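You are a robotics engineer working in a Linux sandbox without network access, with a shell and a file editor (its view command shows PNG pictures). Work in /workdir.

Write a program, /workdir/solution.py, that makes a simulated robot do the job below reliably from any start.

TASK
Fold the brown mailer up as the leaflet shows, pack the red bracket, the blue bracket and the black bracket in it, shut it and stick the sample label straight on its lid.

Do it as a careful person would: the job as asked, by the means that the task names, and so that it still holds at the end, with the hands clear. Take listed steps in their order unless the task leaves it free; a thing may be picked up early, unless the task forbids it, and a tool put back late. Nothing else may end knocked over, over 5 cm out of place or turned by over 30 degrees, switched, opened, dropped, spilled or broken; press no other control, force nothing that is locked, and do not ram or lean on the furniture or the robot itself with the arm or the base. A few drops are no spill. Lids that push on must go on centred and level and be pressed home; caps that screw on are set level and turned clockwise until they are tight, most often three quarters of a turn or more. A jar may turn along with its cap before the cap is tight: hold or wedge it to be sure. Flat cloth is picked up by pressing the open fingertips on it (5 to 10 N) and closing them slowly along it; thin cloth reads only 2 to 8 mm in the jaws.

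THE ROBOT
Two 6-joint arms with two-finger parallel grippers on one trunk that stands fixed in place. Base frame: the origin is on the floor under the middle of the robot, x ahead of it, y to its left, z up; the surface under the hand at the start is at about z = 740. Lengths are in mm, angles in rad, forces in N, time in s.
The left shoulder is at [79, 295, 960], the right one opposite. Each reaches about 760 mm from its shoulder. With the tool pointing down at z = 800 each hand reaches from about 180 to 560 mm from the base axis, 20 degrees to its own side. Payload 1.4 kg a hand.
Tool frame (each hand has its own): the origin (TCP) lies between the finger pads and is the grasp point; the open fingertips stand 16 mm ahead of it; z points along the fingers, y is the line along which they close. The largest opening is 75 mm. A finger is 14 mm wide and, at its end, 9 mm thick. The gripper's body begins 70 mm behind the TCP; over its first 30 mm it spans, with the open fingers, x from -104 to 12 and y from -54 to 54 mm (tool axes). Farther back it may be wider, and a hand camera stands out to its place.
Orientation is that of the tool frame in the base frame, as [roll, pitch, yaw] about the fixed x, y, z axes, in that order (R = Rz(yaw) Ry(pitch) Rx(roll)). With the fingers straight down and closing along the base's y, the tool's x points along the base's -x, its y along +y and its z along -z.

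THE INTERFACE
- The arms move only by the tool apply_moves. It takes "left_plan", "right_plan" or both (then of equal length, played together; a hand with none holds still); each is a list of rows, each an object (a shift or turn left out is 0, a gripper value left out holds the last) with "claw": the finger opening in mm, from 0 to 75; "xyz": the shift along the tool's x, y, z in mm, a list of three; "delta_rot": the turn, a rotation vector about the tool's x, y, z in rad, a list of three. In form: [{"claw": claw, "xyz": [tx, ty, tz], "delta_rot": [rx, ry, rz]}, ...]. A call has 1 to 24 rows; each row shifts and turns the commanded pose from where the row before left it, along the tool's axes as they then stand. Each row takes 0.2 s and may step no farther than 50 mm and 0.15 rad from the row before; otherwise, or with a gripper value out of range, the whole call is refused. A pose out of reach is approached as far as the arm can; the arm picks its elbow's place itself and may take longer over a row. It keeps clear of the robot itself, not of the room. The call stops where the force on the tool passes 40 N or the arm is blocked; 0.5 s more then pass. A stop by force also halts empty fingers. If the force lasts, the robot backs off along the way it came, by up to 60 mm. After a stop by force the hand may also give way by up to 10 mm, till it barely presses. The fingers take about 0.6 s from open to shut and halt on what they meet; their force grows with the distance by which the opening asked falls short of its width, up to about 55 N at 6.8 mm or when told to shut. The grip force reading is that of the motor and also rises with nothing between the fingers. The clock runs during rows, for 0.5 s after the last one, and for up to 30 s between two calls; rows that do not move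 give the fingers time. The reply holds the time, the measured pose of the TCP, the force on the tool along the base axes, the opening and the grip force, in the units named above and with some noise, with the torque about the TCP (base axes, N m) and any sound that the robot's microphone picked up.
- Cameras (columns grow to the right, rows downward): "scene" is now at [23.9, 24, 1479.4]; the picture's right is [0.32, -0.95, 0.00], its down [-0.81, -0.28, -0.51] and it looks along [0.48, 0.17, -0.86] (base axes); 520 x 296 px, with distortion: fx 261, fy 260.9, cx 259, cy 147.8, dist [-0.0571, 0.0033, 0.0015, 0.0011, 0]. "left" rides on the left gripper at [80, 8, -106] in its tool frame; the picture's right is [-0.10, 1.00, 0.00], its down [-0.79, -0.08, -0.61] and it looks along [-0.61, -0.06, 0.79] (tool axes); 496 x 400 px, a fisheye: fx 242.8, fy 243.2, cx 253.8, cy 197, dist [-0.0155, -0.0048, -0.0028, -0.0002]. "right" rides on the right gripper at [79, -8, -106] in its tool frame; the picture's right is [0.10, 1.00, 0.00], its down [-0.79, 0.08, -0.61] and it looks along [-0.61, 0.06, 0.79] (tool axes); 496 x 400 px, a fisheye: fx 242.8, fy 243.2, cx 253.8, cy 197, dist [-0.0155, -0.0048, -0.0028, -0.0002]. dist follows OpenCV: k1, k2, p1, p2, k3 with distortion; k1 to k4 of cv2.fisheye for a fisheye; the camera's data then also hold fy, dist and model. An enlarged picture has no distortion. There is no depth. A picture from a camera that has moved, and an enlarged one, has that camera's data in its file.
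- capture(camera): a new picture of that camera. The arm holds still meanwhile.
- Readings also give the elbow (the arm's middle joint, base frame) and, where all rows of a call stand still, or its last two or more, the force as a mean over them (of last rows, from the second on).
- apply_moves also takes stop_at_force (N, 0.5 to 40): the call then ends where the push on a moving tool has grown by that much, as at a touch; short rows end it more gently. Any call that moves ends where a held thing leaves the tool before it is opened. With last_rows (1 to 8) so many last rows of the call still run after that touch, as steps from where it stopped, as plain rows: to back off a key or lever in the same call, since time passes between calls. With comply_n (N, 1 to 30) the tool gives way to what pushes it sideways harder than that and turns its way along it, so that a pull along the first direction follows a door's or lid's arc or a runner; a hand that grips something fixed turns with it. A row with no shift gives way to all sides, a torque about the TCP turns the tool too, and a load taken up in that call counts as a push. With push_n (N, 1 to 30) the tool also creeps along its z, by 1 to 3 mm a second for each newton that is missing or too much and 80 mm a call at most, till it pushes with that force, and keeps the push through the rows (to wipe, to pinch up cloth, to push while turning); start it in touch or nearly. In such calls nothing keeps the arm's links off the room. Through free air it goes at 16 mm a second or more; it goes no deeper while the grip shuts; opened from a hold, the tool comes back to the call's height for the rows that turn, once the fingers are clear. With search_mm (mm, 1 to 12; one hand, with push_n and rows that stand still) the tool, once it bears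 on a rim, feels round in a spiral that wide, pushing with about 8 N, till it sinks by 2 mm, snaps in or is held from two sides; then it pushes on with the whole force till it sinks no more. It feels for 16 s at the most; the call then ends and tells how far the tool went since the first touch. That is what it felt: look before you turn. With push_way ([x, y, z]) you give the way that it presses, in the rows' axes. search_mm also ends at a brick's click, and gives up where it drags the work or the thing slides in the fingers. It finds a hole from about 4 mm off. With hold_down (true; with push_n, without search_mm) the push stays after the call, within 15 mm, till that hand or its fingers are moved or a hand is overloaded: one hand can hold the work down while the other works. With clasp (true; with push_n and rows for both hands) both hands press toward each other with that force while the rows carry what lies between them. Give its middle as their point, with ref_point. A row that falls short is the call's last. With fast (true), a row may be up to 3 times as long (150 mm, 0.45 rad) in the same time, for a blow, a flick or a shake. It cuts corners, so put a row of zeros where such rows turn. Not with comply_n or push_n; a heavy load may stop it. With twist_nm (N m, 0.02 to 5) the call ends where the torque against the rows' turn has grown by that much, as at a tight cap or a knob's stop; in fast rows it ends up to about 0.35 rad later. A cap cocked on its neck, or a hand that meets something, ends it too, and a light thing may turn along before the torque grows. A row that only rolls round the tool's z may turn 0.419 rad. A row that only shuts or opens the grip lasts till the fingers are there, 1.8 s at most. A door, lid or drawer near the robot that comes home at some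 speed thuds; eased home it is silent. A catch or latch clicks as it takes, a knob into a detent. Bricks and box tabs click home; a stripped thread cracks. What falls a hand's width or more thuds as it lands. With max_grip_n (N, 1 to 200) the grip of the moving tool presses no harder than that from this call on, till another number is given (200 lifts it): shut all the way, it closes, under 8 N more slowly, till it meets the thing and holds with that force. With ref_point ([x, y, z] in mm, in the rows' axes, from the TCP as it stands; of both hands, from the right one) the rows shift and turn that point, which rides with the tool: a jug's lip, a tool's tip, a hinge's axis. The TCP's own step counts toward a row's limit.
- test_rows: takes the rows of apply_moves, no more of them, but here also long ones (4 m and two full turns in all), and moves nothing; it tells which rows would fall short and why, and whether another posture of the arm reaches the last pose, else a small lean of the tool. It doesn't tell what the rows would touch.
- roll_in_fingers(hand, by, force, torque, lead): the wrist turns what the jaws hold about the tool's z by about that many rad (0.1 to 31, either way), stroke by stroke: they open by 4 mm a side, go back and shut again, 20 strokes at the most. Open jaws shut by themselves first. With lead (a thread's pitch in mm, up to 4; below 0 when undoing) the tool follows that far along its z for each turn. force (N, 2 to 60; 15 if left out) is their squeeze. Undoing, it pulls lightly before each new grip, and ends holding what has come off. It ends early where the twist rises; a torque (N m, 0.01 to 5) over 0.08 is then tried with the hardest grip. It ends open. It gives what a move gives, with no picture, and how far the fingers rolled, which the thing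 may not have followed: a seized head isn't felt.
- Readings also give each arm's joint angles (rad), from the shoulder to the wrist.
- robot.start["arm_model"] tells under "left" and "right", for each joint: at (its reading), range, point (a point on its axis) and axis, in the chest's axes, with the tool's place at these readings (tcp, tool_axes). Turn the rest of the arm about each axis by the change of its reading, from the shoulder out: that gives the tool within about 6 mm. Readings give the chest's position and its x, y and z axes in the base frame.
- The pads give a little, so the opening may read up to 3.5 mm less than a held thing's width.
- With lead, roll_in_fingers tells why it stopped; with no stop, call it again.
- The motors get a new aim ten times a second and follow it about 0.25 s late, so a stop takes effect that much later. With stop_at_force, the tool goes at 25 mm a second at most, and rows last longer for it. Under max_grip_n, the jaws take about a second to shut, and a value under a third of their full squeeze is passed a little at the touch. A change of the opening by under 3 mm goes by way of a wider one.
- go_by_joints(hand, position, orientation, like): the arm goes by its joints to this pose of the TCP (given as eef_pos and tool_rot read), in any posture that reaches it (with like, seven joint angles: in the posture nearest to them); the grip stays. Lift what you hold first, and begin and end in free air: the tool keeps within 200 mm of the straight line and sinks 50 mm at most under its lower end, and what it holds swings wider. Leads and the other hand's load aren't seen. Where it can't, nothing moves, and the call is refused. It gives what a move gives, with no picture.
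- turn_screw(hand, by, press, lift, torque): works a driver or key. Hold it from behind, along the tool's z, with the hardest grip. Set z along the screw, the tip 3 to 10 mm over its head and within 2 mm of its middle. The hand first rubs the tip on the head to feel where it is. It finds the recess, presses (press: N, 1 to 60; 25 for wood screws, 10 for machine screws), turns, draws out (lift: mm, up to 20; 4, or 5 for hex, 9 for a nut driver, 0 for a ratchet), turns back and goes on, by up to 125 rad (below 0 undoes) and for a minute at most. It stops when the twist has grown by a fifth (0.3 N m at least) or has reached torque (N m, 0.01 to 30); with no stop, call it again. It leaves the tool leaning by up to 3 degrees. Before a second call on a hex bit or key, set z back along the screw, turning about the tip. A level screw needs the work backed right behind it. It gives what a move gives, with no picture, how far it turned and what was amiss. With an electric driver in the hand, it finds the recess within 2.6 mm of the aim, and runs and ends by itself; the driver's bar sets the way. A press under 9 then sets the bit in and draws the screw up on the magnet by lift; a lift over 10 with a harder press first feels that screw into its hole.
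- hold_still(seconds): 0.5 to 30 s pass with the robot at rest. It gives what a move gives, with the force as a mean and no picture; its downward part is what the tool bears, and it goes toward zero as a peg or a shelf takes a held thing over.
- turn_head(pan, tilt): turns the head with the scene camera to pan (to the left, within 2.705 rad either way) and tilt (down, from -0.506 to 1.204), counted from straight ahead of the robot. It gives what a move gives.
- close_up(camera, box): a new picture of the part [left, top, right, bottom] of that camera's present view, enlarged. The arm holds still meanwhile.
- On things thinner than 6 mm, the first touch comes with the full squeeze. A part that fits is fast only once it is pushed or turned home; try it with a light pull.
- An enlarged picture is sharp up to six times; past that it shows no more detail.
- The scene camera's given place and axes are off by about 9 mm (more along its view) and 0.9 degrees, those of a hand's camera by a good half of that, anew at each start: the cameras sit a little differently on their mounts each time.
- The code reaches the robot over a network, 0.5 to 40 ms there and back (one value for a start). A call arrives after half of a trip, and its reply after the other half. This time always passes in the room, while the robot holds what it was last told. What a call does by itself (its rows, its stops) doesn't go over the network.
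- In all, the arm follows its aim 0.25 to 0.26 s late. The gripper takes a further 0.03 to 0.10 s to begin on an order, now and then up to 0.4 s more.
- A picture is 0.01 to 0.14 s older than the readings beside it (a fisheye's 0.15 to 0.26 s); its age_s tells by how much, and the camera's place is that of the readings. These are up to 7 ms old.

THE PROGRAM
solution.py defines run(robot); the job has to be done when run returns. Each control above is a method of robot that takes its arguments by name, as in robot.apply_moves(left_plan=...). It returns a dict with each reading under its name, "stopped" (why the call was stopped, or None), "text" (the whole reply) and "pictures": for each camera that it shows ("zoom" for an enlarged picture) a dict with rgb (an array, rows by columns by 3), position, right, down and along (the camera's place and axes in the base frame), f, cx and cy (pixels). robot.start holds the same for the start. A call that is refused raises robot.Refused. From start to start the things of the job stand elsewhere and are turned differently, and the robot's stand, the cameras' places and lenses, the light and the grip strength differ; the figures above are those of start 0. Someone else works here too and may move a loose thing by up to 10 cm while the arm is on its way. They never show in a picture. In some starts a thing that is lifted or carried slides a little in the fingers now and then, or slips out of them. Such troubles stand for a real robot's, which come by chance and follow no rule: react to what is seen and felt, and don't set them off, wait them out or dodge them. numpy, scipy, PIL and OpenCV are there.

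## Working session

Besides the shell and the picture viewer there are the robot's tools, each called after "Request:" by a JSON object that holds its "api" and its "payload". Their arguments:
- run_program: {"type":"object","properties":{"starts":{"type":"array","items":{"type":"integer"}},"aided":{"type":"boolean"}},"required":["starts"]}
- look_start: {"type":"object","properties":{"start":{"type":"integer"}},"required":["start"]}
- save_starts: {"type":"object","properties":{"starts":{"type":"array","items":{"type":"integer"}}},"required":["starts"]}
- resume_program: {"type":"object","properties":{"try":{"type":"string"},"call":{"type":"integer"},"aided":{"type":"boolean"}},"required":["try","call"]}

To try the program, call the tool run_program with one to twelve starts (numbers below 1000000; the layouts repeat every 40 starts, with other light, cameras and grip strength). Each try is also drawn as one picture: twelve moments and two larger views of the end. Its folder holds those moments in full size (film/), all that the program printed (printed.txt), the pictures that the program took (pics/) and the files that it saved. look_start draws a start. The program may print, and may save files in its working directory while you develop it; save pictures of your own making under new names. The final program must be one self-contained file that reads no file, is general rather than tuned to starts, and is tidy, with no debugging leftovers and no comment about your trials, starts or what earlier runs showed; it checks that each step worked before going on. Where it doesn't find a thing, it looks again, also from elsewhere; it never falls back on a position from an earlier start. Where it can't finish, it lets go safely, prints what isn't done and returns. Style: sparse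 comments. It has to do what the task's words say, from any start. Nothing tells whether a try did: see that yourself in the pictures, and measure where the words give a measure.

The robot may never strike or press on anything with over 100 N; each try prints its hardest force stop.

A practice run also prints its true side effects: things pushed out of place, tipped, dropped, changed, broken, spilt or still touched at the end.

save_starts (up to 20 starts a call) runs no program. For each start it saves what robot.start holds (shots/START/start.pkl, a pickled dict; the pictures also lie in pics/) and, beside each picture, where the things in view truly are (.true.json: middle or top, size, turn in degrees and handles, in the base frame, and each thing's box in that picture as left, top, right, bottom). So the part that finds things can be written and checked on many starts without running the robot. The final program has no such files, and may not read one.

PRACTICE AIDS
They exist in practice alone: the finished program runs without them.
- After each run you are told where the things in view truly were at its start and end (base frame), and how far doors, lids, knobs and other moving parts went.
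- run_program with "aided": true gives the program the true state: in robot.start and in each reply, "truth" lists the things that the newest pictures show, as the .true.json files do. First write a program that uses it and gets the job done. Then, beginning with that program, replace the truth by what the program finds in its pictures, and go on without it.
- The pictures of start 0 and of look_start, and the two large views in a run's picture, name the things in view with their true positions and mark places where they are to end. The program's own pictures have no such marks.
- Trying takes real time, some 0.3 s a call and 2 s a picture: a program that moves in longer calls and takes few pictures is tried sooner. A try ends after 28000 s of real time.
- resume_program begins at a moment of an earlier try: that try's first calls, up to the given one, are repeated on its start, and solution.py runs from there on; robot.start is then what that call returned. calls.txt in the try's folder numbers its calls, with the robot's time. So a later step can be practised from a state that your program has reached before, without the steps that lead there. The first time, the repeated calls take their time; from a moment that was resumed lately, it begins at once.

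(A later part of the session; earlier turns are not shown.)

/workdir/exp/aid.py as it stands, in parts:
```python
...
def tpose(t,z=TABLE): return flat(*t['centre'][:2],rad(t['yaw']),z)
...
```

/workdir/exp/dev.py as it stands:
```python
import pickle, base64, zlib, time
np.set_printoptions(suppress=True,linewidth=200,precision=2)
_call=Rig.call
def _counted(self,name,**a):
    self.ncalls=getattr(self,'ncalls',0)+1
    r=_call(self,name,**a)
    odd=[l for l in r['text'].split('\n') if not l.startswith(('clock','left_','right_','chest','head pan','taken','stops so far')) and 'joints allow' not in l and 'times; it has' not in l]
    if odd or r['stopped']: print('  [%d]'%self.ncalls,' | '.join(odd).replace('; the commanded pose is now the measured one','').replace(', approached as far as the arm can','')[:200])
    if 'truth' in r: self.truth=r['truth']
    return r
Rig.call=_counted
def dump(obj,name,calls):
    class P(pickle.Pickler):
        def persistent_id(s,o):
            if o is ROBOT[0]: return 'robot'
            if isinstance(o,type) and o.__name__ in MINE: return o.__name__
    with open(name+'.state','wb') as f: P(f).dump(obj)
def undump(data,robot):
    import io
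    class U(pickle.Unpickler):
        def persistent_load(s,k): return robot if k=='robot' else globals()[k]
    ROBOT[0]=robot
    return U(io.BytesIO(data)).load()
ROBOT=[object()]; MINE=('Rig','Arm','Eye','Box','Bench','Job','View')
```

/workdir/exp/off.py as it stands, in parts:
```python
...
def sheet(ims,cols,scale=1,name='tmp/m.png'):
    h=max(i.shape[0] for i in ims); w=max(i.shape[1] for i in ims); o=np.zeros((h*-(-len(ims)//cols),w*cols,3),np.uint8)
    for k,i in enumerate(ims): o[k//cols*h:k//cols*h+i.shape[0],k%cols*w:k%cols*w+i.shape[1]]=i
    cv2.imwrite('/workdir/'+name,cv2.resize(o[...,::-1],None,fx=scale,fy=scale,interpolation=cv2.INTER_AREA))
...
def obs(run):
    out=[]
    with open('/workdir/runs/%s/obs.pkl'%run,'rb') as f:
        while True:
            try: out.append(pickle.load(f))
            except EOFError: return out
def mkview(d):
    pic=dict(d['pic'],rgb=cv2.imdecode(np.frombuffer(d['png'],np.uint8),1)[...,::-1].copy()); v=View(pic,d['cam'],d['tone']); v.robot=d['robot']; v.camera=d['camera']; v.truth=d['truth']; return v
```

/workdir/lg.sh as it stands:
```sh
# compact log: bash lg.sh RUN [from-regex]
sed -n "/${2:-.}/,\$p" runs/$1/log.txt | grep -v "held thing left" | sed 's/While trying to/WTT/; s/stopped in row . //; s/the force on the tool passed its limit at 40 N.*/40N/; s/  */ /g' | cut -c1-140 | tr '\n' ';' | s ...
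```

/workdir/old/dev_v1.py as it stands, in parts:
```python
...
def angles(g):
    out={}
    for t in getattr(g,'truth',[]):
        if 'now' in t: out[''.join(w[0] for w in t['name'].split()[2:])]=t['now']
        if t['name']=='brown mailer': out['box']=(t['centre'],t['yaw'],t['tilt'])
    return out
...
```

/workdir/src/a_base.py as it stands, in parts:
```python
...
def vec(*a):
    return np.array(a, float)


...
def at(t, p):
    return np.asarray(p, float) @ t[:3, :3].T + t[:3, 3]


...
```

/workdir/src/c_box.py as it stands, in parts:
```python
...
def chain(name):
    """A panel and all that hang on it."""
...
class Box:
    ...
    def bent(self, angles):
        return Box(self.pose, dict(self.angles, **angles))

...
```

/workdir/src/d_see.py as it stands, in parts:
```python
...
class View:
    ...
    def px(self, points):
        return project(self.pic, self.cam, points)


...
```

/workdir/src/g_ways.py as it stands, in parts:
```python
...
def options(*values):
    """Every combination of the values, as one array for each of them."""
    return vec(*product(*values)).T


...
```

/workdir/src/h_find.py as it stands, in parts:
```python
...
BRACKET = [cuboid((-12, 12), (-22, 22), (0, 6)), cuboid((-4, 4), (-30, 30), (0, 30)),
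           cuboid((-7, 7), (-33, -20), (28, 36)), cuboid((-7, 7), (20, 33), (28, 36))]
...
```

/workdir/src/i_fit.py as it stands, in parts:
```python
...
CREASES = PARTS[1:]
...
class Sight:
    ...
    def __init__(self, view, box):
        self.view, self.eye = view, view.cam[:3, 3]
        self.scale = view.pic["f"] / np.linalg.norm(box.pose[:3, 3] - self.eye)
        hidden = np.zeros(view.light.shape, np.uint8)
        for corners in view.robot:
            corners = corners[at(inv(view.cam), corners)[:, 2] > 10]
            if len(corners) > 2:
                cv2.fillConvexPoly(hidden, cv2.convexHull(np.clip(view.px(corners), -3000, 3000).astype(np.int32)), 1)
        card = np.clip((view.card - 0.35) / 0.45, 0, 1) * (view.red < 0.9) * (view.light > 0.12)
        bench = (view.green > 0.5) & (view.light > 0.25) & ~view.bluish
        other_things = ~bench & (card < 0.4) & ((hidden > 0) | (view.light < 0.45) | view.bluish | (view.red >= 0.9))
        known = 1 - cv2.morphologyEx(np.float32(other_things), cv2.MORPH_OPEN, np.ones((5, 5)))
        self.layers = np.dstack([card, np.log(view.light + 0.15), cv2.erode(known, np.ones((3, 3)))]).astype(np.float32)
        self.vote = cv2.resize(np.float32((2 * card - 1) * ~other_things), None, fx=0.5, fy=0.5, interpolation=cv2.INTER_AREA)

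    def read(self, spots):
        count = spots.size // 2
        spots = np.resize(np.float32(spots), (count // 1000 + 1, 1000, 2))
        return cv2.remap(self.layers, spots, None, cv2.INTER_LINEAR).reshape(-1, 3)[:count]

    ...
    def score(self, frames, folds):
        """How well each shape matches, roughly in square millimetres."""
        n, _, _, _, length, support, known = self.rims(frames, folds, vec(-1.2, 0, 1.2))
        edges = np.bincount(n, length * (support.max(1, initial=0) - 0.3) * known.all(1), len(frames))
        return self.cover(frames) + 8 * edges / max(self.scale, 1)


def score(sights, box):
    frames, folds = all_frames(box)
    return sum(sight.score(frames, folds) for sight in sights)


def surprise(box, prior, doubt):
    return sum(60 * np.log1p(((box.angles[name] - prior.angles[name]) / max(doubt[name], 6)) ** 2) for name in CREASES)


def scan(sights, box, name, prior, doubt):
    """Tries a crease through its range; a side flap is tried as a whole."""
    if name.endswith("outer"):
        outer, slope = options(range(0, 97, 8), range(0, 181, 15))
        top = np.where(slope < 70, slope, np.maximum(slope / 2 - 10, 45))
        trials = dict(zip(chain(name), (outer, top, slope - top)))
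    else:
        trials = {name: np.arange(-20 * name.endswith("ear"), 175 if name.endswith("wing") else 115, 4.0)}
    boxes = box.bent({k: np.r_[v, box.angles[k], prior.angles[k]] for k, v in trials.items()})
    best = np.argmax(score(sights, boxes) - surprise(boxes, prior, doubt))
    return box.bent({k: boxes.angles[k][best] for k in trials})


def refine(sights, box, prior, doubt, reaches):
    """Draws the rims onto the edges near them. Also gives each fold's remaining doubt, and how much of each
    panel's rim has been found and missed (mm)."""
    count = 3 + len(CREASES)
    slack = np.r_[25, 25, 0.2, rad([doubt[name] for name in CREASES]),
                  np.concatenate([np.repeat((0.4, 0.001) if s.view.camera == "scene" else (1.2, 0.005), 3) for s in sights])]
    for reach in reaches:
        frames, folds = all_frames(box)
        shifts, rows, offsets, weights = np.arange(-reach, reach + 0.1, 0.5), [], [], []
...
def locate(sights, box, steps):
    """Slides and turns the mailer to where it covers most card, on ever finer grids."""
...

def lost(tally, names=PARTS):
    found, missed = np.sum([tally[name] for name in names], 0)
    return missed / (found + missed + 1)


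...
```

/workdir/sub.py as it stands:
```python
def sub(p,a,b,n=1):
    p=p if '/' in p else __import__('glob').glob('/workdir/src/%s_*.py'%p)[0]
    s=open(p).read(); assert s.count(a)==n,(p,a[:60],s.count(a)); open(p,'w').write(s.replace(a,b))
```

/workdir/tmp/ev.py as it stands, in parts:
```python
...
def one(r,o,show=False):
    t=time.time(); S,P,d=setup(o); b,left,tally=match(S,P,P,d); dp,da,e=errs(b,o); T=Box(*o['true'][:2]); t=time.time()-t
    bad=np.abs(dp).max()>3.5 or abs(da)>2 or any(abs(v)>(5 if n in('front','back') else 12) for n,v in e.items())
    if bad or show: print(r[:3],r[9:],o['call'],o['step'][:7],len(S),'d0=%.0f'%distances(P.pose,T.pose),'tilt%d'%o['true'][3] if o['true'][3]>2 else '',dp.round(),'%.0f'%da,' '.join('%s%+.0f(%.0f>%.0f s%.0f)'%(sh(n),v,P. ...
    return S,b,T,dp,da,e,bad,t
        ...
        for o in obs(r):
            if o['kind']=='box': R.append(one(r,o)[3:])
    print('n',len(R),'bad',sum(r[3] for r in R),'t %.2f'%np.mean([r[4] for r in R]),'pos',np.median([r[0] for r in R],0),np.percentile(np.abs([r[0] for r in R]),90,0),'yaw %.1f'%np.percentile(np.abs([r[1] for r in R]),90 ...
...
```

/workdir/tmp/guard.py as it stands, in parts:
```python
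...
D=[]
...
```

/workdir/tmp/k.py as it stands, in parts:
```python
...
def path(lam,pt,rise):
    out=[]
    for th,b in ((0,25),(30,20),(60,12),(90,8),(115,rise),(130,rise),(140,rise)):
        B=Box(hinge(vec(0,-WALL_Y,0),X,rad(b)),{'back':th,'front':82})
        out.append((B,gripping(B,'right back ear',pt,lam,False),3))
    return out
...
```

View /workdir/tmp/m.png

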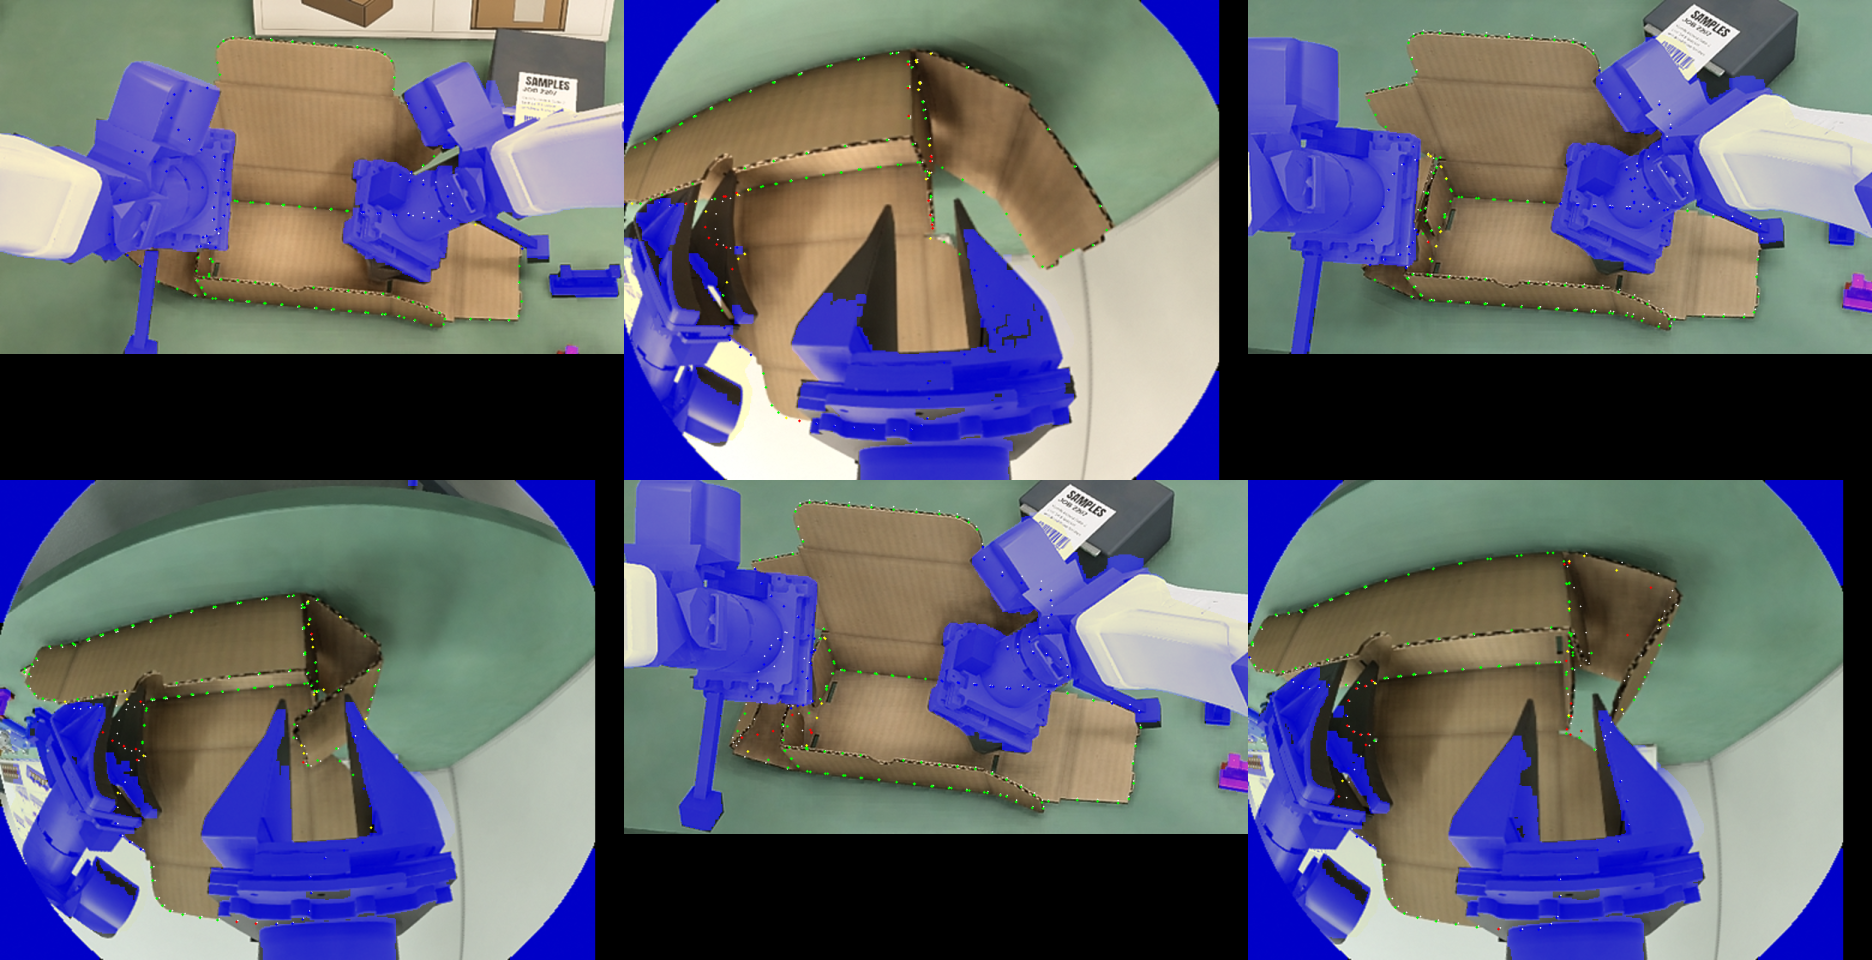

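```bash
cd /workdir; python3 - <<'E'
from sub import sub
sub('i','''        card = np.clip((view.card - 0.35) / 0.45, 0, 1) * (view.red < 0.9) * (view.light > 0.12)
''','''        card = np.clip((view.card - 0.35) / 0.45, 0, 1) * (view.red < 0.9) * (view.light > 0.12 + 0.33 * hidden)
''')
E
export OMP_NUM_THREADS=1; (python3 tmp/ev.py 128_start{16,6,38,12} 127_start{12,16,19,2} 126_start4 > tmp/a.txt 2>&1 & python3 tmp/ev.py 128_start{9,4,2,19} 127_start{38,4,6,9} > tmp/b.txt 2>&1; wait); cat tmp/a.txt tmp/b.txt | cut -c1-150
```

```text
128 16 726 shut 3 d0=13  [-2. -2.] -0 tuck+28(88>53 s2) lw-15(90>103 s1) sc+14879 lost0.03 2.0s
128 16 764 stick 3 d0=63  [-0. -2.] -0 tuck+17(53>42 s5) sc+5916 lost0.24 2.4s
128 6 727 fold_fl 3 d0=33  [ 0. -1.] -1 rw+12(103>103 s1) sc+4481 lost0.01 1.4s
128 6 748 shut 3 d0=0  [ 0. -1.] -1 rw+12(103>103 s1) sc+6285 lost0.01 2.3s
128 38 218 set_fro 3 d0=0  [ 1. -1.] -0 rfe+12(0>-13 s1) sc-237 lost0.02 0.4s
127 16 198 set_fro 3 d0=3  [ 2. -1.] -0 rfe+12(0>-14 s1) sc-441 lost0.01 0.4s
127 16 485 close_s 2 d0=3  [ 1. -1.] -1 ls+23(0>0 s0) sc-319 lost0.10 2.8s
127 19 588 close_s 2 d0=11 tilt12 [ 3. 11.] -5 lo+18(90>59 s2) ls-56(0>0 s0) sc+13356 lost0.47 4.2s
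127 19 594 close_s 3 d0=176 tilt59 [ -3. 130.] 63 front-43(91>85 s2) back+11(83>67 s2) lo+37(59>27 s2) lfe-60(88>82 s5) lw+48(1>1 s2) ls+60(0>0 s0) sc
127 19 597 close_s 2 d0=196 tilt70 [-41.  89.] -120 front-10(85>85 s2) back-13(67>73 s2) lo-16(27>46 s2) lfe-31(82>82 s3) lbe+14(87>87 s2) lw+141(1>1 
127 19 601 close_s 2 d0=249 tilt27 [-8. 89.] 103 front-74(85>86 s4) lo-35(46>76 s2) lfe-55(82>88 s3) lbe-18(87>87 s4) rfe-38(-9>30 s18) ls-53(0>0 s0) 
127 19 609 close_s 3 d0=17 tilt33 [-32.  50.] -21 front-19(86>86 s1) back-16(74>74 s2) tuck+17(0>0 s3) lo+40(76>54 s3) lfe+14(88>84 s4) lw+78(1>1 s3) 
127 19 613 close_s 3 d0=233 tilt57 [92. 36.] 8 back+7(74>74 s2) lo+57(54>21 s4) lbe-90(87>87 s9) ls-60(0>0 s0) sc-12429 lost0.82 10.8s
127 19 617 close_s 3 d0=0 tilt57 [-52.  79.] -24 front-24(85>85 s1) back-7(74>74 s2) lo+19(21>21 s6) lfe-57(73>73 s3) lw+48(1>1 s6) sc+37561 lost0.81 
127 19 620 close_s 3 d0=0 tilt57 [-52.  80.] -24 front-11(85>85 s1) lfe-67(73>73 s3) lw+45(1>1 s8) ls-13(0>0 s0) sc+36795 lost0.84 10.8s
127 19 624 close_s 3 d0=0 tilt58 [-51.  78.] -24 front-24(85>85 s1) back-6(74>74 s2) tuck-12(0>0 s7) lo+22(21>21 s11) lfe-60(73>73 s3) lw+53(1>1 s8) l
127 19 627 close_s 3 d0=0 tilt58 [-52.  80.] -24 front-11(85>85 s1) lfe-71(73>73 s2) lw+44(1>1 s8) sc+36532 lost0.85 11.8s
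127 2 475 close_s 2 d0=30 tilt38 [-37.  22.] 27 front+11(84>84 s1) sc+35550 lost0.66 3.2s
127 2 483 close_s 2 d0=20 tilt41 [-42.  21.] 29 front+10(84>84 s1) back-14(84>84 s2) ro+18(1>2 s2) rfe+95(82>-13 s20) sc+39871 lost0.71 5.6s
127 2 486 close_s 2 d0=3 tilt41 [-59.  49.] 52 front-39(84>84 s1) ro+75(2>3 s3) sc+59158 lost0.91 7.0s
127 2 497 close_s 2 d0=5 tilt42 [-48.  38.] 48 back-9(84>84 s2) sc+43907 lost0.83 6.9s
127 2 503 close_s 2 d0=5 tilt43 [-65.  61.] 40 front-58(83>83 s3) rfe+112(-17>-97 s3) sc+40337 lost0.86 6.1s
127 2 509 close_s 2 d0=3 tilt43 [-72.  43.] 35 front-53(83>83 s2) rfe+76(-97>-57 s2) sc+45815 lost0.87 4.4s
127 2 515 close_s 2 d0=1 tilt43 [-60.  32.] 36 front-35(83>83 s2) rfe+77(-57>-57 s2) sc+32203 lost0.89 6.3s
127 2 526 close_s 2 d0=8 tilt43 [-58.  43.] 38 front-42(83>83 s1) ro+13(23>22 s3) rfe+56(82>-38 s2) sc+36217 lost0.86 5.8s
127 2 543 close_s 3 d0=67 tilt16 [-14.   8.] 7 back-9(84>84 s2) ro+15(22>26 s2) rs+31(0>0 s0) sc+25225 lost0.51 6.2s
126 4 155 lift_fr 2 d0=0  [0. 0.] -0 lo+106(0>0 s8) sc+1475 lost0.09 0.9s
126 4 589 close_s 2 d0=0  [-1. -0.] 1 back+6(82>50 s1) sc-1193 lost0.08 0.8s
n 545 bad 28 t 0.79 pos [-0.19 -0.29] [1.32 1.53] yaw 0.7
back 0.0/1.1 front -0.3/1.6 lbe 0.0/1.0 lfe 0.1/1.3 lo 0.1/1.2 ls -0.0/1.6 lw 0.3/1.6 lid 0.3/1.5 rbe 0.0/1.2 rfe 0.0/1.2 ro -0.1/0.9 rs 0.0/2.1 rw 0.
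128 9 658 close_s 2 d0=1  [0. 0.] 0 rs-13(0>0 s0) sc+134 lost0.03 1.3s
128 9 797 fold_fl 3 d0=37  [2. 2.] 1 rw+19(172>155 s2) sc+1067 lost0.02 2.6s
128 9 804 fold_fl 3 d0=450  [-300. -471.] 43  sc-54665 lost0.99 5.9s
128 9 807 fold_fl 2 d0=0  [133.  94.] -39  sc+68632 lost1.00 1.1s
128 9 828 fold_fl 3 d0=0  [132.  94.] -40  sc+72374 lost1.00 4.2s
128 9 832 fold_fl 3 d0=0  [107. 116.] -31  sc+50634 lost0.00 1.2s
128 9 835 fold_fl 2 d0=0  [133.  95.] -36  sc+66686 lost1.00 1.1s
128 9 856 fold_fl 3 d0=0  [133.  94.] -37  sc+72640 lost1.00 4.8s
128 9 860 fold_fl 3 d0=0  [109. 114.] -31  sc+50427 lost0.00 1.2s
128 2 365 close_s 2 d0=0  [ 0. -1.] -1 lfe+13(88>76 s1) sc+2395 lost0.01 0.1s
128 2 485 close_s 2 d0=9  [ 0. -0.] -0 lo+19(51>24 s1) ls+22(0>0 s0) sc-1768 lost0.04 0.2s
128 19 224 lift_fr 3 d0=46  [-13. -55.] -0 front+99(15>16 s1) lfe+21(-0>-0 s2) lw+24(0>0 s3) ls-16(0>0 s0) sc-45690 lost0.63 10.7s
127 38 497 close_s 2 d0=81 tilt83 [-22.  71.] -6 back+29(83>83 s2) ro+29(0>-2 s3) rs+70(0>0 s0) sc+40465 lost0.73 4.7s
127 38 500 close_s 2 d0=74 tilt79 [-22.  71.] -2 back-79(83>83 s1) sc+51309 lost0.60 3.8s
127 38 504 close_s 2 d0=29 tilt83 [-54.  63.] -1 front+9(85>85 s1) back-82(83>84 s2) sc+40019 lost0.65 4.5s
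127 38 507 close_s 2 d0=0 tilt83 [ 4. 63.] 0 front+10(85>85 s1) back-78(84>84 s2) ro+20(-1>-1 s1) rs+94(0>0 s0) sc+44273 lost0.59 5.1s
127 38 515 close_s 2 d0=63 tilt85 [-1. 61.] 0 front+32(85>85 s2) back+22(84>85 s2) rfe+27(82>3 s5) sc+25213 lost0.66 5.4s
127 38 519 close_s 2 d0=0 tilt85 [-12.  62.] 0 back-92(85>85 s1) rw+94(-6>-4 s3) sc+37886 lost0.68 5.3s
127 38 527 close_s 2 d0=71 tilt85 [-18.  60.] 0 front+12(85>84 s1) back-71(85>85 s3) rbe-20(82>-5 s6) rw+26(-4>-5 s2) sc+43927 lost0.68 4.7s
127 38 544 close_s 3 d0=0 tilt85 [-11.  60.] 1 front+16(84>84 s1) back-82(85>85 s2) lid-25(0>-0 s4) ro+26(-0>-0 s2) rbe-14(-5>-5 s4) rs+103(0>0 s0) sc
127 38 550 close_s 3 d0=0 tilt85 [-8. 61.] 1 front+12(84>84 s1) rs+91(0>0 s0) sc+38011 lost0.61 6.3s
127 38 553 close_s 2 d0=0 tilt85 [14. 62.] -0 front+11(84>84 s1) back-27(85>85 s1) ro+43(-0>-0 s2) rbe+34(-5>-5 s5) rs+75(0>0 s0) sc+57882 lost0.55 4.
127 38 570 close_s 3 d0=0 tilt85 [10. 62.] 0 front+12(84>84 s1) back+43(85>85 s3) ro+30(-0>-0 s5) rs+95(0>0 s0) sc+60246 lost0.60 6.8s
127 38 574 close_s 3 d0=0 tilt85 [-18.  61.] 1 front+13(84>84 s1) rs+66(0>0 s0) sc+37063 lost0.61 6.2s
127 38 577 close_s 2 d0=0 tilt85 [10. 62.] 0 front+12(84>84 s1) back-21(85>85 s4) ro+53(-0>-0 s2) rbe+17(-5>-5 s5) rs+54(0>0 s0) sc+58070 lost0.52 4.2
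127 38 594 close_s 3 d0=0 tilt85 [11. 62.] 0 front+12(84>84 s1) back+44(85>85 s3) ro+28(-0>-0 s4) rs+97(0>0 s0) sc+58947 lost0.59 6.5s
127 38 598 close_s 3 d0=0 tilt85 [-11.  61.] 1 front+13(84>84 s1) rs+75(0>0 s0) sc+37070 lost0.60 5.9s
127 4 511 close_s 2 d0=12  [-1.  0.] -1 back-6(77>83 s2) sc-61 lost0.03 0.9s
127 4 535 close_s 2 d0=7  [-2.  1.] -0 rfe-36(84>122 s2) sc+1607 lost0.02 0.1s
127 4 575 close_s 2 d0=20  [-15.   0.] -0 lo+26(90>35 s1) lfe+25(82>82 s1) ls+111(0>0 s0) sc-7259 lost0.17 3.0s
127 4 585 close_s 2 d0=15  [-2.  1.] 0 rfe-25(76>105 s2) sc+2892 lost0.03 0.2s
127 4 617 close_s 2 d0=9  [-0.  1.] 0 lbe-55(86>84 s6) ls+37(0>0 s0) sc-942 lost0.08 1.4s
127 4 626 close_s 2 d0=0  [-0. -0.] -0 rfe+45(130>85 s2) sc+119 lost0.01 0.1s
127 4 640 close_s 2 d0=4  [-2.  1.] -0 rfe-36(85>123 s2) sc+1532 lost0.01 0.1s
127 4 656 close_s 2 d0=2  [-0.  0.] -0 rfe+13(87>74 s3) sc+431 lost0.02 0.1s
127 4 683 close_s 2 d0=10  [-0.  1.] 0 ls+33(0>0 s0) sc-999 lost0.10 1.5s
127 4 724 close_s 2 d0=17  [-11.   0.] 0 lo+13(90>56 s1) ls+20(0>0 s0) sc-5071 lost0.14 4.4s
127 4 733 close_s 2 d0=16  [-2. -0.] -0 rfe-21(78>104 s2) sc+2699 lost0.01 1.1s
127 4 740 close_s 2 d0=23  [-0.  1.] -0 rfe-14(104>123 s2) sc+343 lost0.07 1.2s
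127 4 778 close_s 2 d0=0  [-0.  1.] 0 rfe+49(134>85 s3) sc-1167 lost0.04 0.2s
127 4 824 close_s 2 d0=11  [-7.  1.] -1  sc-1289 lost0.13 3.3s
127 6 300 close_s 2 d0=0  [-1.  0.] -0 lfe+21(87>70 s1) sc+8606 lost0.03 0.2s
127 6 362 close_s 2 d0=0  [0. 0.] -0 ls+31(0>0 s0) sc+2934 lost0.09 1.5s
127 6 391 close_s 3 d0=0  [-0.  0.] -1 lbe-15(82>82 s7) sc+1966 lost0.01 4.5s
127 6 649 close_s 2 d0=13 tilt10 [-1.  9.] -5 lo+12(90>65 s4) lbe-49(83>88 s3) ls-75(0>0 s0) sc+14197 lost0.39 5.8s
127 6 655 close_s 3 d0=229 tilt56 [  6. 144.] 32 front-93(86>87 s3) lo+25(65>27 s2) lfe-15(87>87 s2) lbe-125(88>83 s3) ls+53(0>0 s0) sc+35854 lost0.84
127 9 426 close_s 2 d0=1  [-0.  2.] 0 lbe-109(87>87 s5) ls+62(0>0 s0) sc+5001 lost0.07 0.9s
127 9 678 close_s 2 d0=0  [ 2. -2.] 1 lfe+13(82>82 s4) sc+4784 lost0.02 0.5s
127 9 731 close_s 2 d0=0  [ 0. -0.] 0 rw+18(-10>-10 s1) sc-1817 lost0.00 0.6s
n 514 bad 49 t 0.77 pos [-0.07  0.05] [1.39 1.82] yaw 0.8
back 0.1/1.5 front -0.4/1.4 lbe 0.0/1.8 lfe 0.2/1.6 lo 0.0/1.2 ls 0.0/1.5 lw 0.6/1.7 lid 0.3/1.4 rbe 0.0/1.2 rfe 0.1/1.4 ro -0.1/1.0 rs 0.0/3.2 rw 0.1
```

```bash
cd /workdir; export OMP_NUM_THREADS=1; python3 tmp/ev.py show 128:19:224 127:9:426 126:4:155 127:4:575
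```

```text
128 19 224 lift_fr 3 d0=46  [-13. -55.] -0 front+99(15>16 s1) back-4(-0>-0 s2) lo-12(1>0 s8) lfe+21(-0>-0 s2) lbe+8(0>0 s3) lw+24(0>0 s3) rfe+10(-0>-0 s2 sc-45690 lost0.63 7.5s
127 9 426 close_s 2 d0=1  [-0.  2.] 0 lbe-109(87>87 s5) ls+62(0>0 s0) sc+5001 lost0.07 0.7s
126 4 155 lift_fr 2 d0=0  [0. 0.] -0 lo+106(0>0 s8) sc+1475 lost0.09 0.8s
127 4 575 close_s 2 d0=20  [-15.   0.] -0 lo+26(90>35 s1) lfe+25(82>82 s1) lbe-4(86>86 s1) ls+111(0>0 s0) sc-7259 lost0.17 2.8s
```

View /workdir/tmp/m.png

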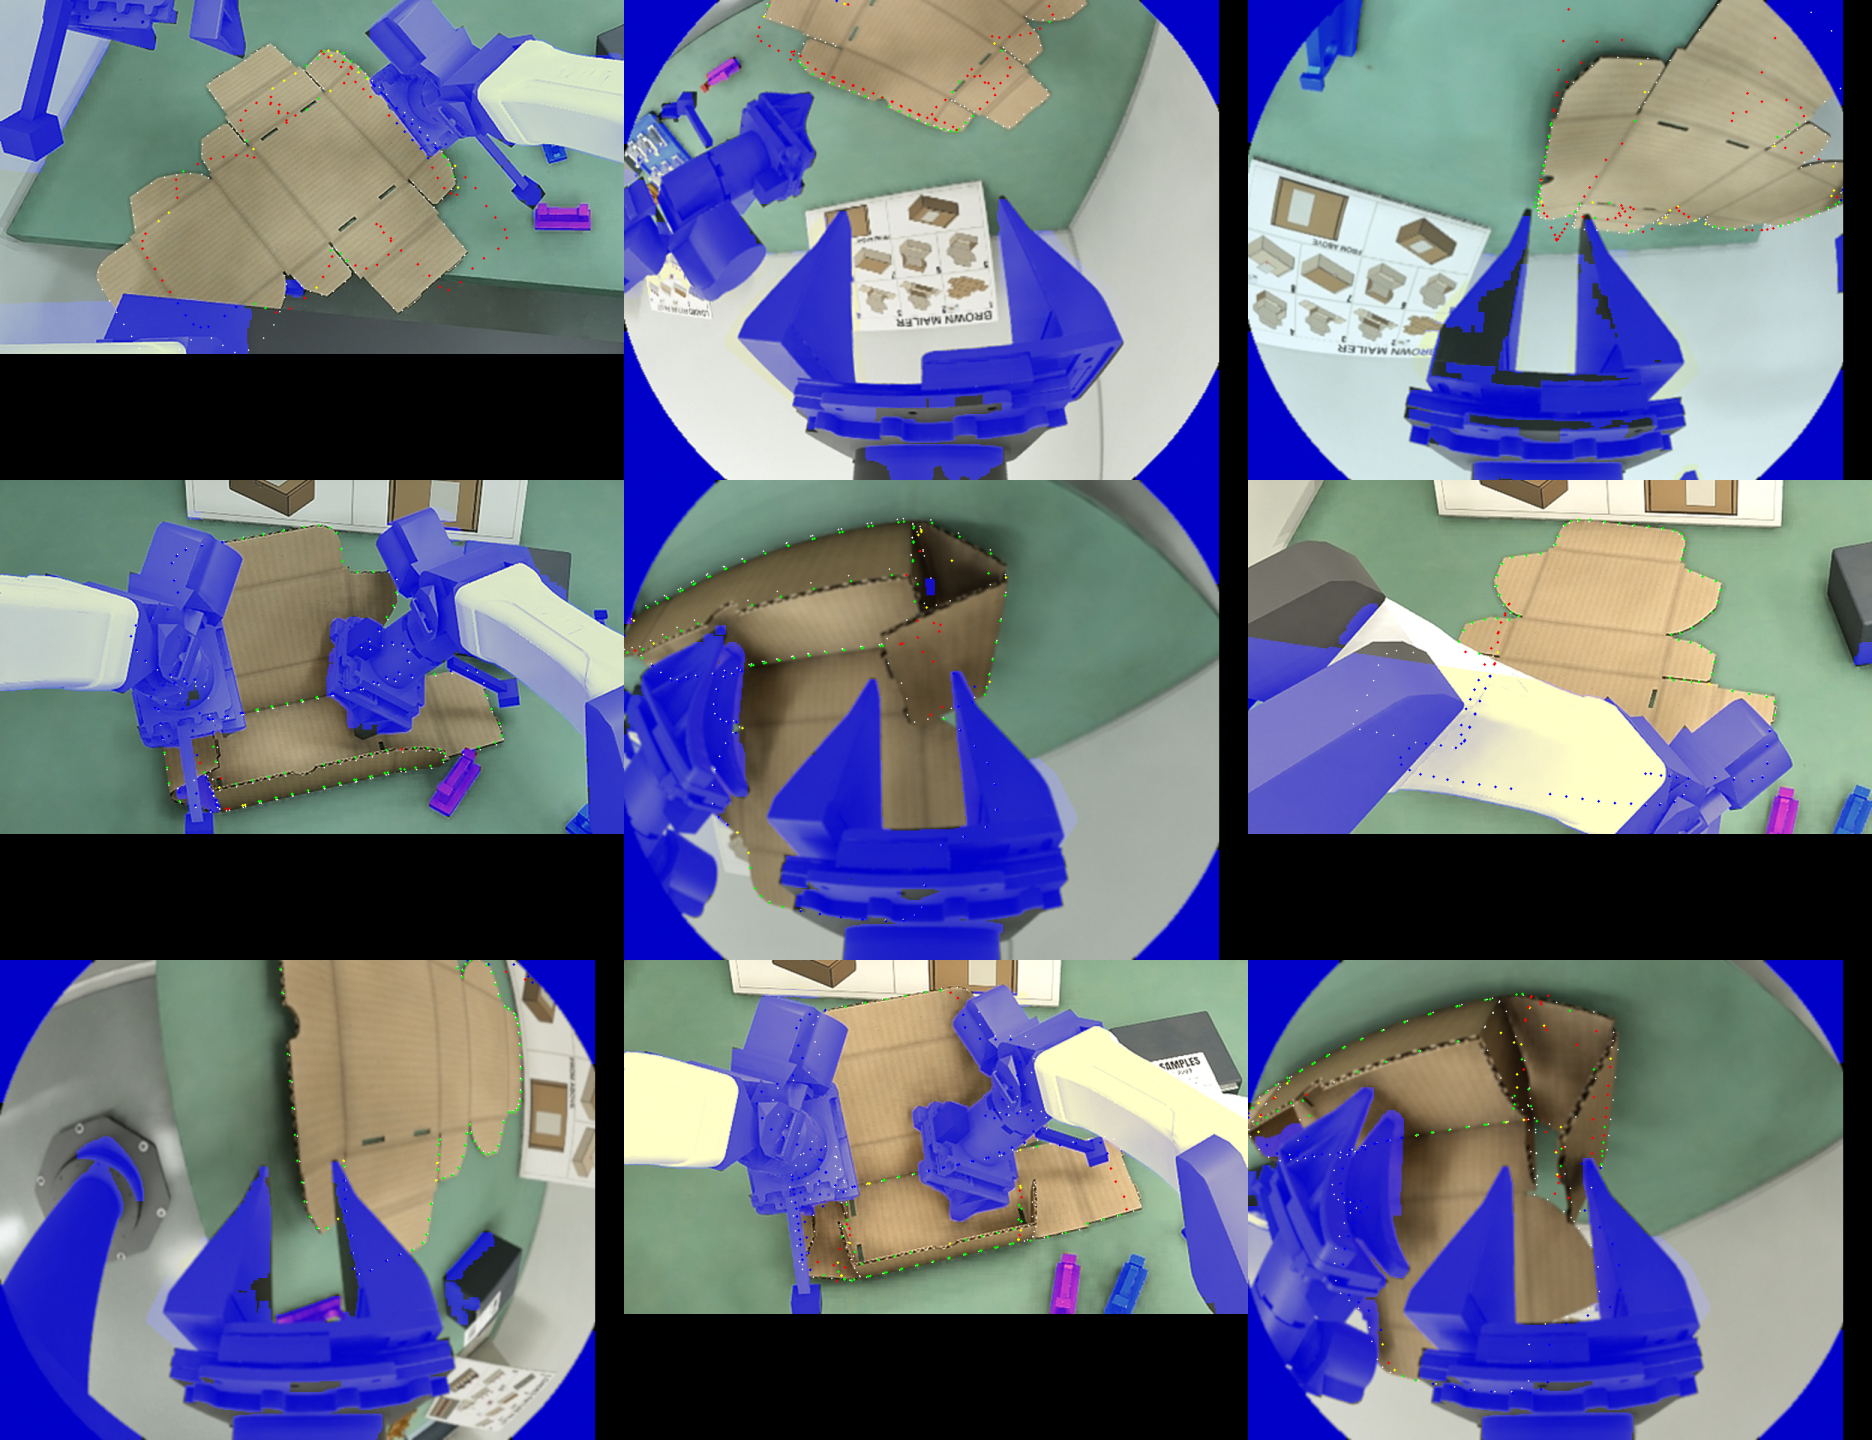

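```bash
cd /workdir; python3 - <<'E'
from sub import sub
import re
s=open('src/i_fit.py').read()
a=s.index('def surprise'); b=s.index('def refine')
s=s[:a]+'''def surprise(box, prior, doubt):
    return sum(250 * np.log1p(((box.angles[name] - prior.angles[name]) / max(doubt[name], 6)) ** 2) for name in CREASES)


def scan(sights, box, name, prior, doubt):
    """Tries a crease through its range; a side flap is tried as a whole."""
    def ranked(trials):
        boxes = box.bent(dict(zip(names, trials.T)))
        return trials[np.argsort(surprise(boxes, prior, doubt) - score(sights, boxes))]

    names = chain(name) if name.endswith("outer") else [name]
    known = vec(*[[b.angles[k] for k in names] for b in (box, prior)])
    if len(names) > 1:
        outer, slope = options(range(0, 97, 8), range(0, 181, 15))
        top = np.minimum(slope, np.maximum(slope / 2 - 10, 40))
        trials = ranked(np.r_[known, np.c_[outer, top, slope - top]])[:6]
        trials = np.r_[trials, trials.repeat(14, 0) + np.random.default_rng(0).normal(size=(84, 3)) * (3.5, 6, 6)]
    else:
        trials = np.r_[known, np.arange(-16, 175 if name.endswith(("ear", "wing")) else 115, 4.0)[:, None]]
    return box.bent(dict(zip(names, ranked(trials)[0])))


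'''+s[b:]
a=s.index('def lost')
s=s[:a]+'''def lost(tally):
    found, missed = np.sum(list(tally.values()), 0)
    return missed / (found + missed + 1)


def handle(name):
    return name.replace("top", "outer").replace("inner", "outer")


def match(sights, prior, doubt, steps=((28, 3), (14, 2), (6, 2), (3, 1))):
    """The mailer's shape near a guess. Pose and creases are searched where in doubt or where the pictures disagree."""
    wanted = {handle(name) for name in CREASES if doubt[name] > 7}
    box, left, tally = refine(sights, prior, prior, doubt, (7, 4))
    for again in range(3):
        if lost(tally) > 0.1 and again < 2:
            moved = locate(sights, box if again else prior, steps[again:])
            rival = refine(sights, moved, prior.moved(moved.pose), doubt, (7, 4))
            if score(sights, rival[0]) > score(sights, box):
                (box, left, tally), prior = rival, prior.moved(moved.pose)
        wanted |= {handle(name) for name in CREASES if tally[name][1] > max(20, 0.5 * tally[name][0]) and doubt[name] > 1.5}
        before = box
        for name in [name for name in CREASES if name in wanted]:
            box = scan(sights, box, name, prior, doubt)
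        jumped = {name for name in CREASES if abs(box.angles[name] - before.angles[name]) > 5}
        doubt = dict(doubt, **{name: max(doubt[name], 20) for name in jumped})
        box, left, tally = refine(sights, box, prior, doubt, (4, 3))
        if not jumped:
            break
        wanted = set()
    return box, left, tally
'''
open('src/i_fit.py','w').write(s)
sub('i','''        other_things = ~bench & (card < 0.4) & ((hidden > 0) | (view.light < 0.45) | view.bluish | (view.red >= 0.9))
''','''        robot = (hidden > 0) | (view.white & (cv2.dilate(hidden, np.ones((91, 91), np.uint8)) > 0))
        other_things = ~bench & (card < 0.4) & (robot | (view.light < 0.45) | view.bluish | (view.red >= 0.9))
''')
sub('tmp/ev.py','match(S,P,P,d)','match(S,P,d)')
sub('tmp/ev.py',"if o['kind']=='box': R","if o['kind']=='box' and o['true'][3]<4: R")
sub('tmp/ev.py',"if bad or show:","if (bad and score(S,b)<score(S,T)+1500) or (lost(tally)>0.2) or show:")
E
export OMP_NUM_THREADS=1; (python3 tmp/ev.py 128_start{16,6,38,12} 127_start{12,16,19,2} 126_start4 > tmp/a.txt 2>&1 & python3 tmp/ev.py 128_start{4,2,19} 127_start{38,4,6,9} 124_start{4,6} > tmp/b.txt 2>&1; wait); cat tmp/a.txt tmp/b.txt | cut -c1-150
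```

```text
128 16 764 stick 3 d0=63  [-0. -2.] -0 tuck+17(53>42 s5) sc+5925 lost0.24 2.1s
128 38 218 set_fro 3 d0=0  [ 1. -1.] -0 rfe+12(0>-13 s1) sc-237 lost0.02 0.3s
128 12 101 lift_fr 3 d0=5  [ 1. -1.] 0  sc+896 lost0.22 8.1s
127 16 198 set_fro 3 d0=3  [ 2. -1.] -0 rfe+12(0>-14 s1) sc-441 lost0.01 0.4s
126 4 455 set_bac 2 d0=0  [-1. -0.] -0 rfe+29(-0>-28 s2) sc-344 lost0.03 0.3s
n 526 bad 6 t 0.69 pos [-0.14 -0.34] [1.17 1.42] yaw 0.6
back 0.0/0.9 front -0.3/1.4 lbe 0.1/1.0 lfe 0.2/1.3 lo 0.1/1.1 ls -0.0/1.4 lw 0.3/1.5 lid 0.3/1.4 rbe 0.0/1.2 rfe 0.0/1.2 ro -0.0/0.9 rs 0.0/2.0 rw 0.
128 2 485 close_s 2 d0=9  [ 0. -1.] -0 lo+19(51>24 s1) ls+22(0>0 s0) sc-1696 lost0.04 0.1s
127 4 575 close_s 2 d0=20  [-15.   0.] -0 lo+24(90>35 s1) ls+87(0>0 s0) sc-6104 lost0.20 11.0s
127 4 626 close_s 2 d0=0  [-0. -0.] -0 rfe+45(130>85 s2) sc+119 lost0.01 0.2s
127 4 656 close_s 2 d0=2  [-0.  0.] -0 rfe+13(87>74 s3) sc+604 lost0.02 0.2s
127 4 724 close_s 2 d0=17  [-11.   0.] 0 lo+12(90>56 s1) ls+126(0>0 s0) sc-4895 lost0.14 6.9s
127 4 740 close_s 2 d0=23  [-0.  1.] -0 rfe-13(104>123 s2) sc+725 lost0.07 2.2s
127 4 778 close_s 2 d0=0  [-0.  1.] 0 rfe+49(134>85 s3) sc-1167 lost0.04 0.1s
127 4 824 close_s 2 d0=11  [-0.  0.] -1 ls+130(0>0 s0) sc+98 lost0.10 3.9s
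124 6 377 close_s 2 d0=0  [-1. -0.] 0 rs-57(0>0 s0) sc+1226 lost0.05 2.1s
n 539 bad 16 t 0.82 pos [-0.12 -0.18] [1.03 1.43] yaw 0.7
back 0.1/1.0 front -0.4/1.2 lbe 0.0/1.5 lfe 0.2/1.4 lo 0.1/1.0 ls 0.1/1.4 lw 0.7/1.5 lid 0.4/1.4 rbe 0.0/1.0 rfe 0.1/1.1 ro -0.1/0.8 rs -0.2/1.7 rw 0.
```

```bash
cd /workdir; cat > tmp/bv.py <<'E'
exec(open('/workdir/exp/off.py').read())
import os
ims=[];D=[]
for r in sorted(glob.glob('runs/12[4678]_*')):
    r=os.path.basename(r)
    for o in obs(r):
        if o['kind']=='sight_bracket': D.append((r,o))
print(len(D),sum(o['views'][0]['camera']!='scene' for r,o in D))
pickle.dump(D,open('tmp/br.pkl','wb'))
for r,o in D:
    v=o['views'][0]
    if v['camera']=='scene': continue
    t=[t for t in v['truth'] if t['name']==o['args'][0]+' bracket']
    if not t: continue
    v=mkview(v); P=o['gauge']@tpose(t[0]); c=v.px(P[:3,3]+Z*18).astype(int); k=3
    im=cv2.resize(np.pad(v.pic['rgb'],((70,70),(70,70),(0,0)))[c[1]+10:c[1]+130,c[0]+10:c[0]+130],None,fx=k,fy=k,interpolation=cv2.INTER_CUBIC)
    im=(255*(im/255)**0.7).astype(np.uint8)
    for s in BRACKET: cv2.polylines(im,[cv2.convexHull(np.int32((v.px(at(P,s))-c+60.5)*k))],True,(255,255,0),1)
    ims.append(im)
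print(t); sheet(ims[::2][:15],5)
E
OMP_NUM_THREADS=1 python3 tmp/bv.py; bash lg.sh 128_start6 fold_flaps;  bash lg.sh 128_start9 '^pack'
```

```text
204 35
[{'name': 'black bracket', 'centre': [646.0, -160.0, 758.0], 'size': [24.0, 66.0, 36.0], 'yaw': 95.0, 'tilt': 0, 'foot_top_z': [740.0, 776.0]}]
fold_flaps #626 971s; place (380 -95 -100) 12 ['21', '21'] 8s; #640 (386 -92 -100) d7 ; #660 rw=31; #676 (386 -95 -101) d5 rw=172; #688 (390 -96 -101) d4 tuck=54; #702 (393 -97 -103) d6 lw=32; #727 (405 -103 -92) d33 lid=27 lw=103 rw=103
shut #727 1190s; place (380 -20 -90) 24 [] 1s
WTT shut the lid: the left hand has no room; withdraw #727
shut #739 1200s; place (380 -20 -90) 24 [] 2s
WTT shut the lid: the left hand has no room; withdraw #739
shut #751 1212s; place (380 -20 -90) 24 [] 1s
WTT shut the lid: the left hand has no room; withdraw #751
shut #763 1223s;
pack #666 1015s; place (400 5 -90) 17 ['1'] 5s; blue bracket in right off [ 2. -6.] 0.0
pack #699 1061s
pack #717 1082s; black bracket in right off [-1. 16.] 1.0
fold_flaps #734 1106s; place stay 1 ['9', '16'] 11s; #754 rw=31; #768 rw=172; bend left room 2; #780 tuck=52 lw=-11
WTT fold the wings and the tuck: the left hand has no room; withdraw #784; #797 (411 -29 -97) d37 rw=155; [800] heard: thud; #804 (174 -336 168) d450 
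fold_flaps #804 1262s; place (400 -95 -90) 1 ['-6', '17'] 7s; haul right room -1
WTT fold the wings and the tuck: the fingers missed the wall; withdraw #811
fold_flaps #832 1293s; place (400 -95 -90) 1 ['-6', '17'] 6s; haul right room -1
WTT fold the wings and the tuck: the fingers missed the wall; withdraw #839
fold_flaps #860 1322s;
```

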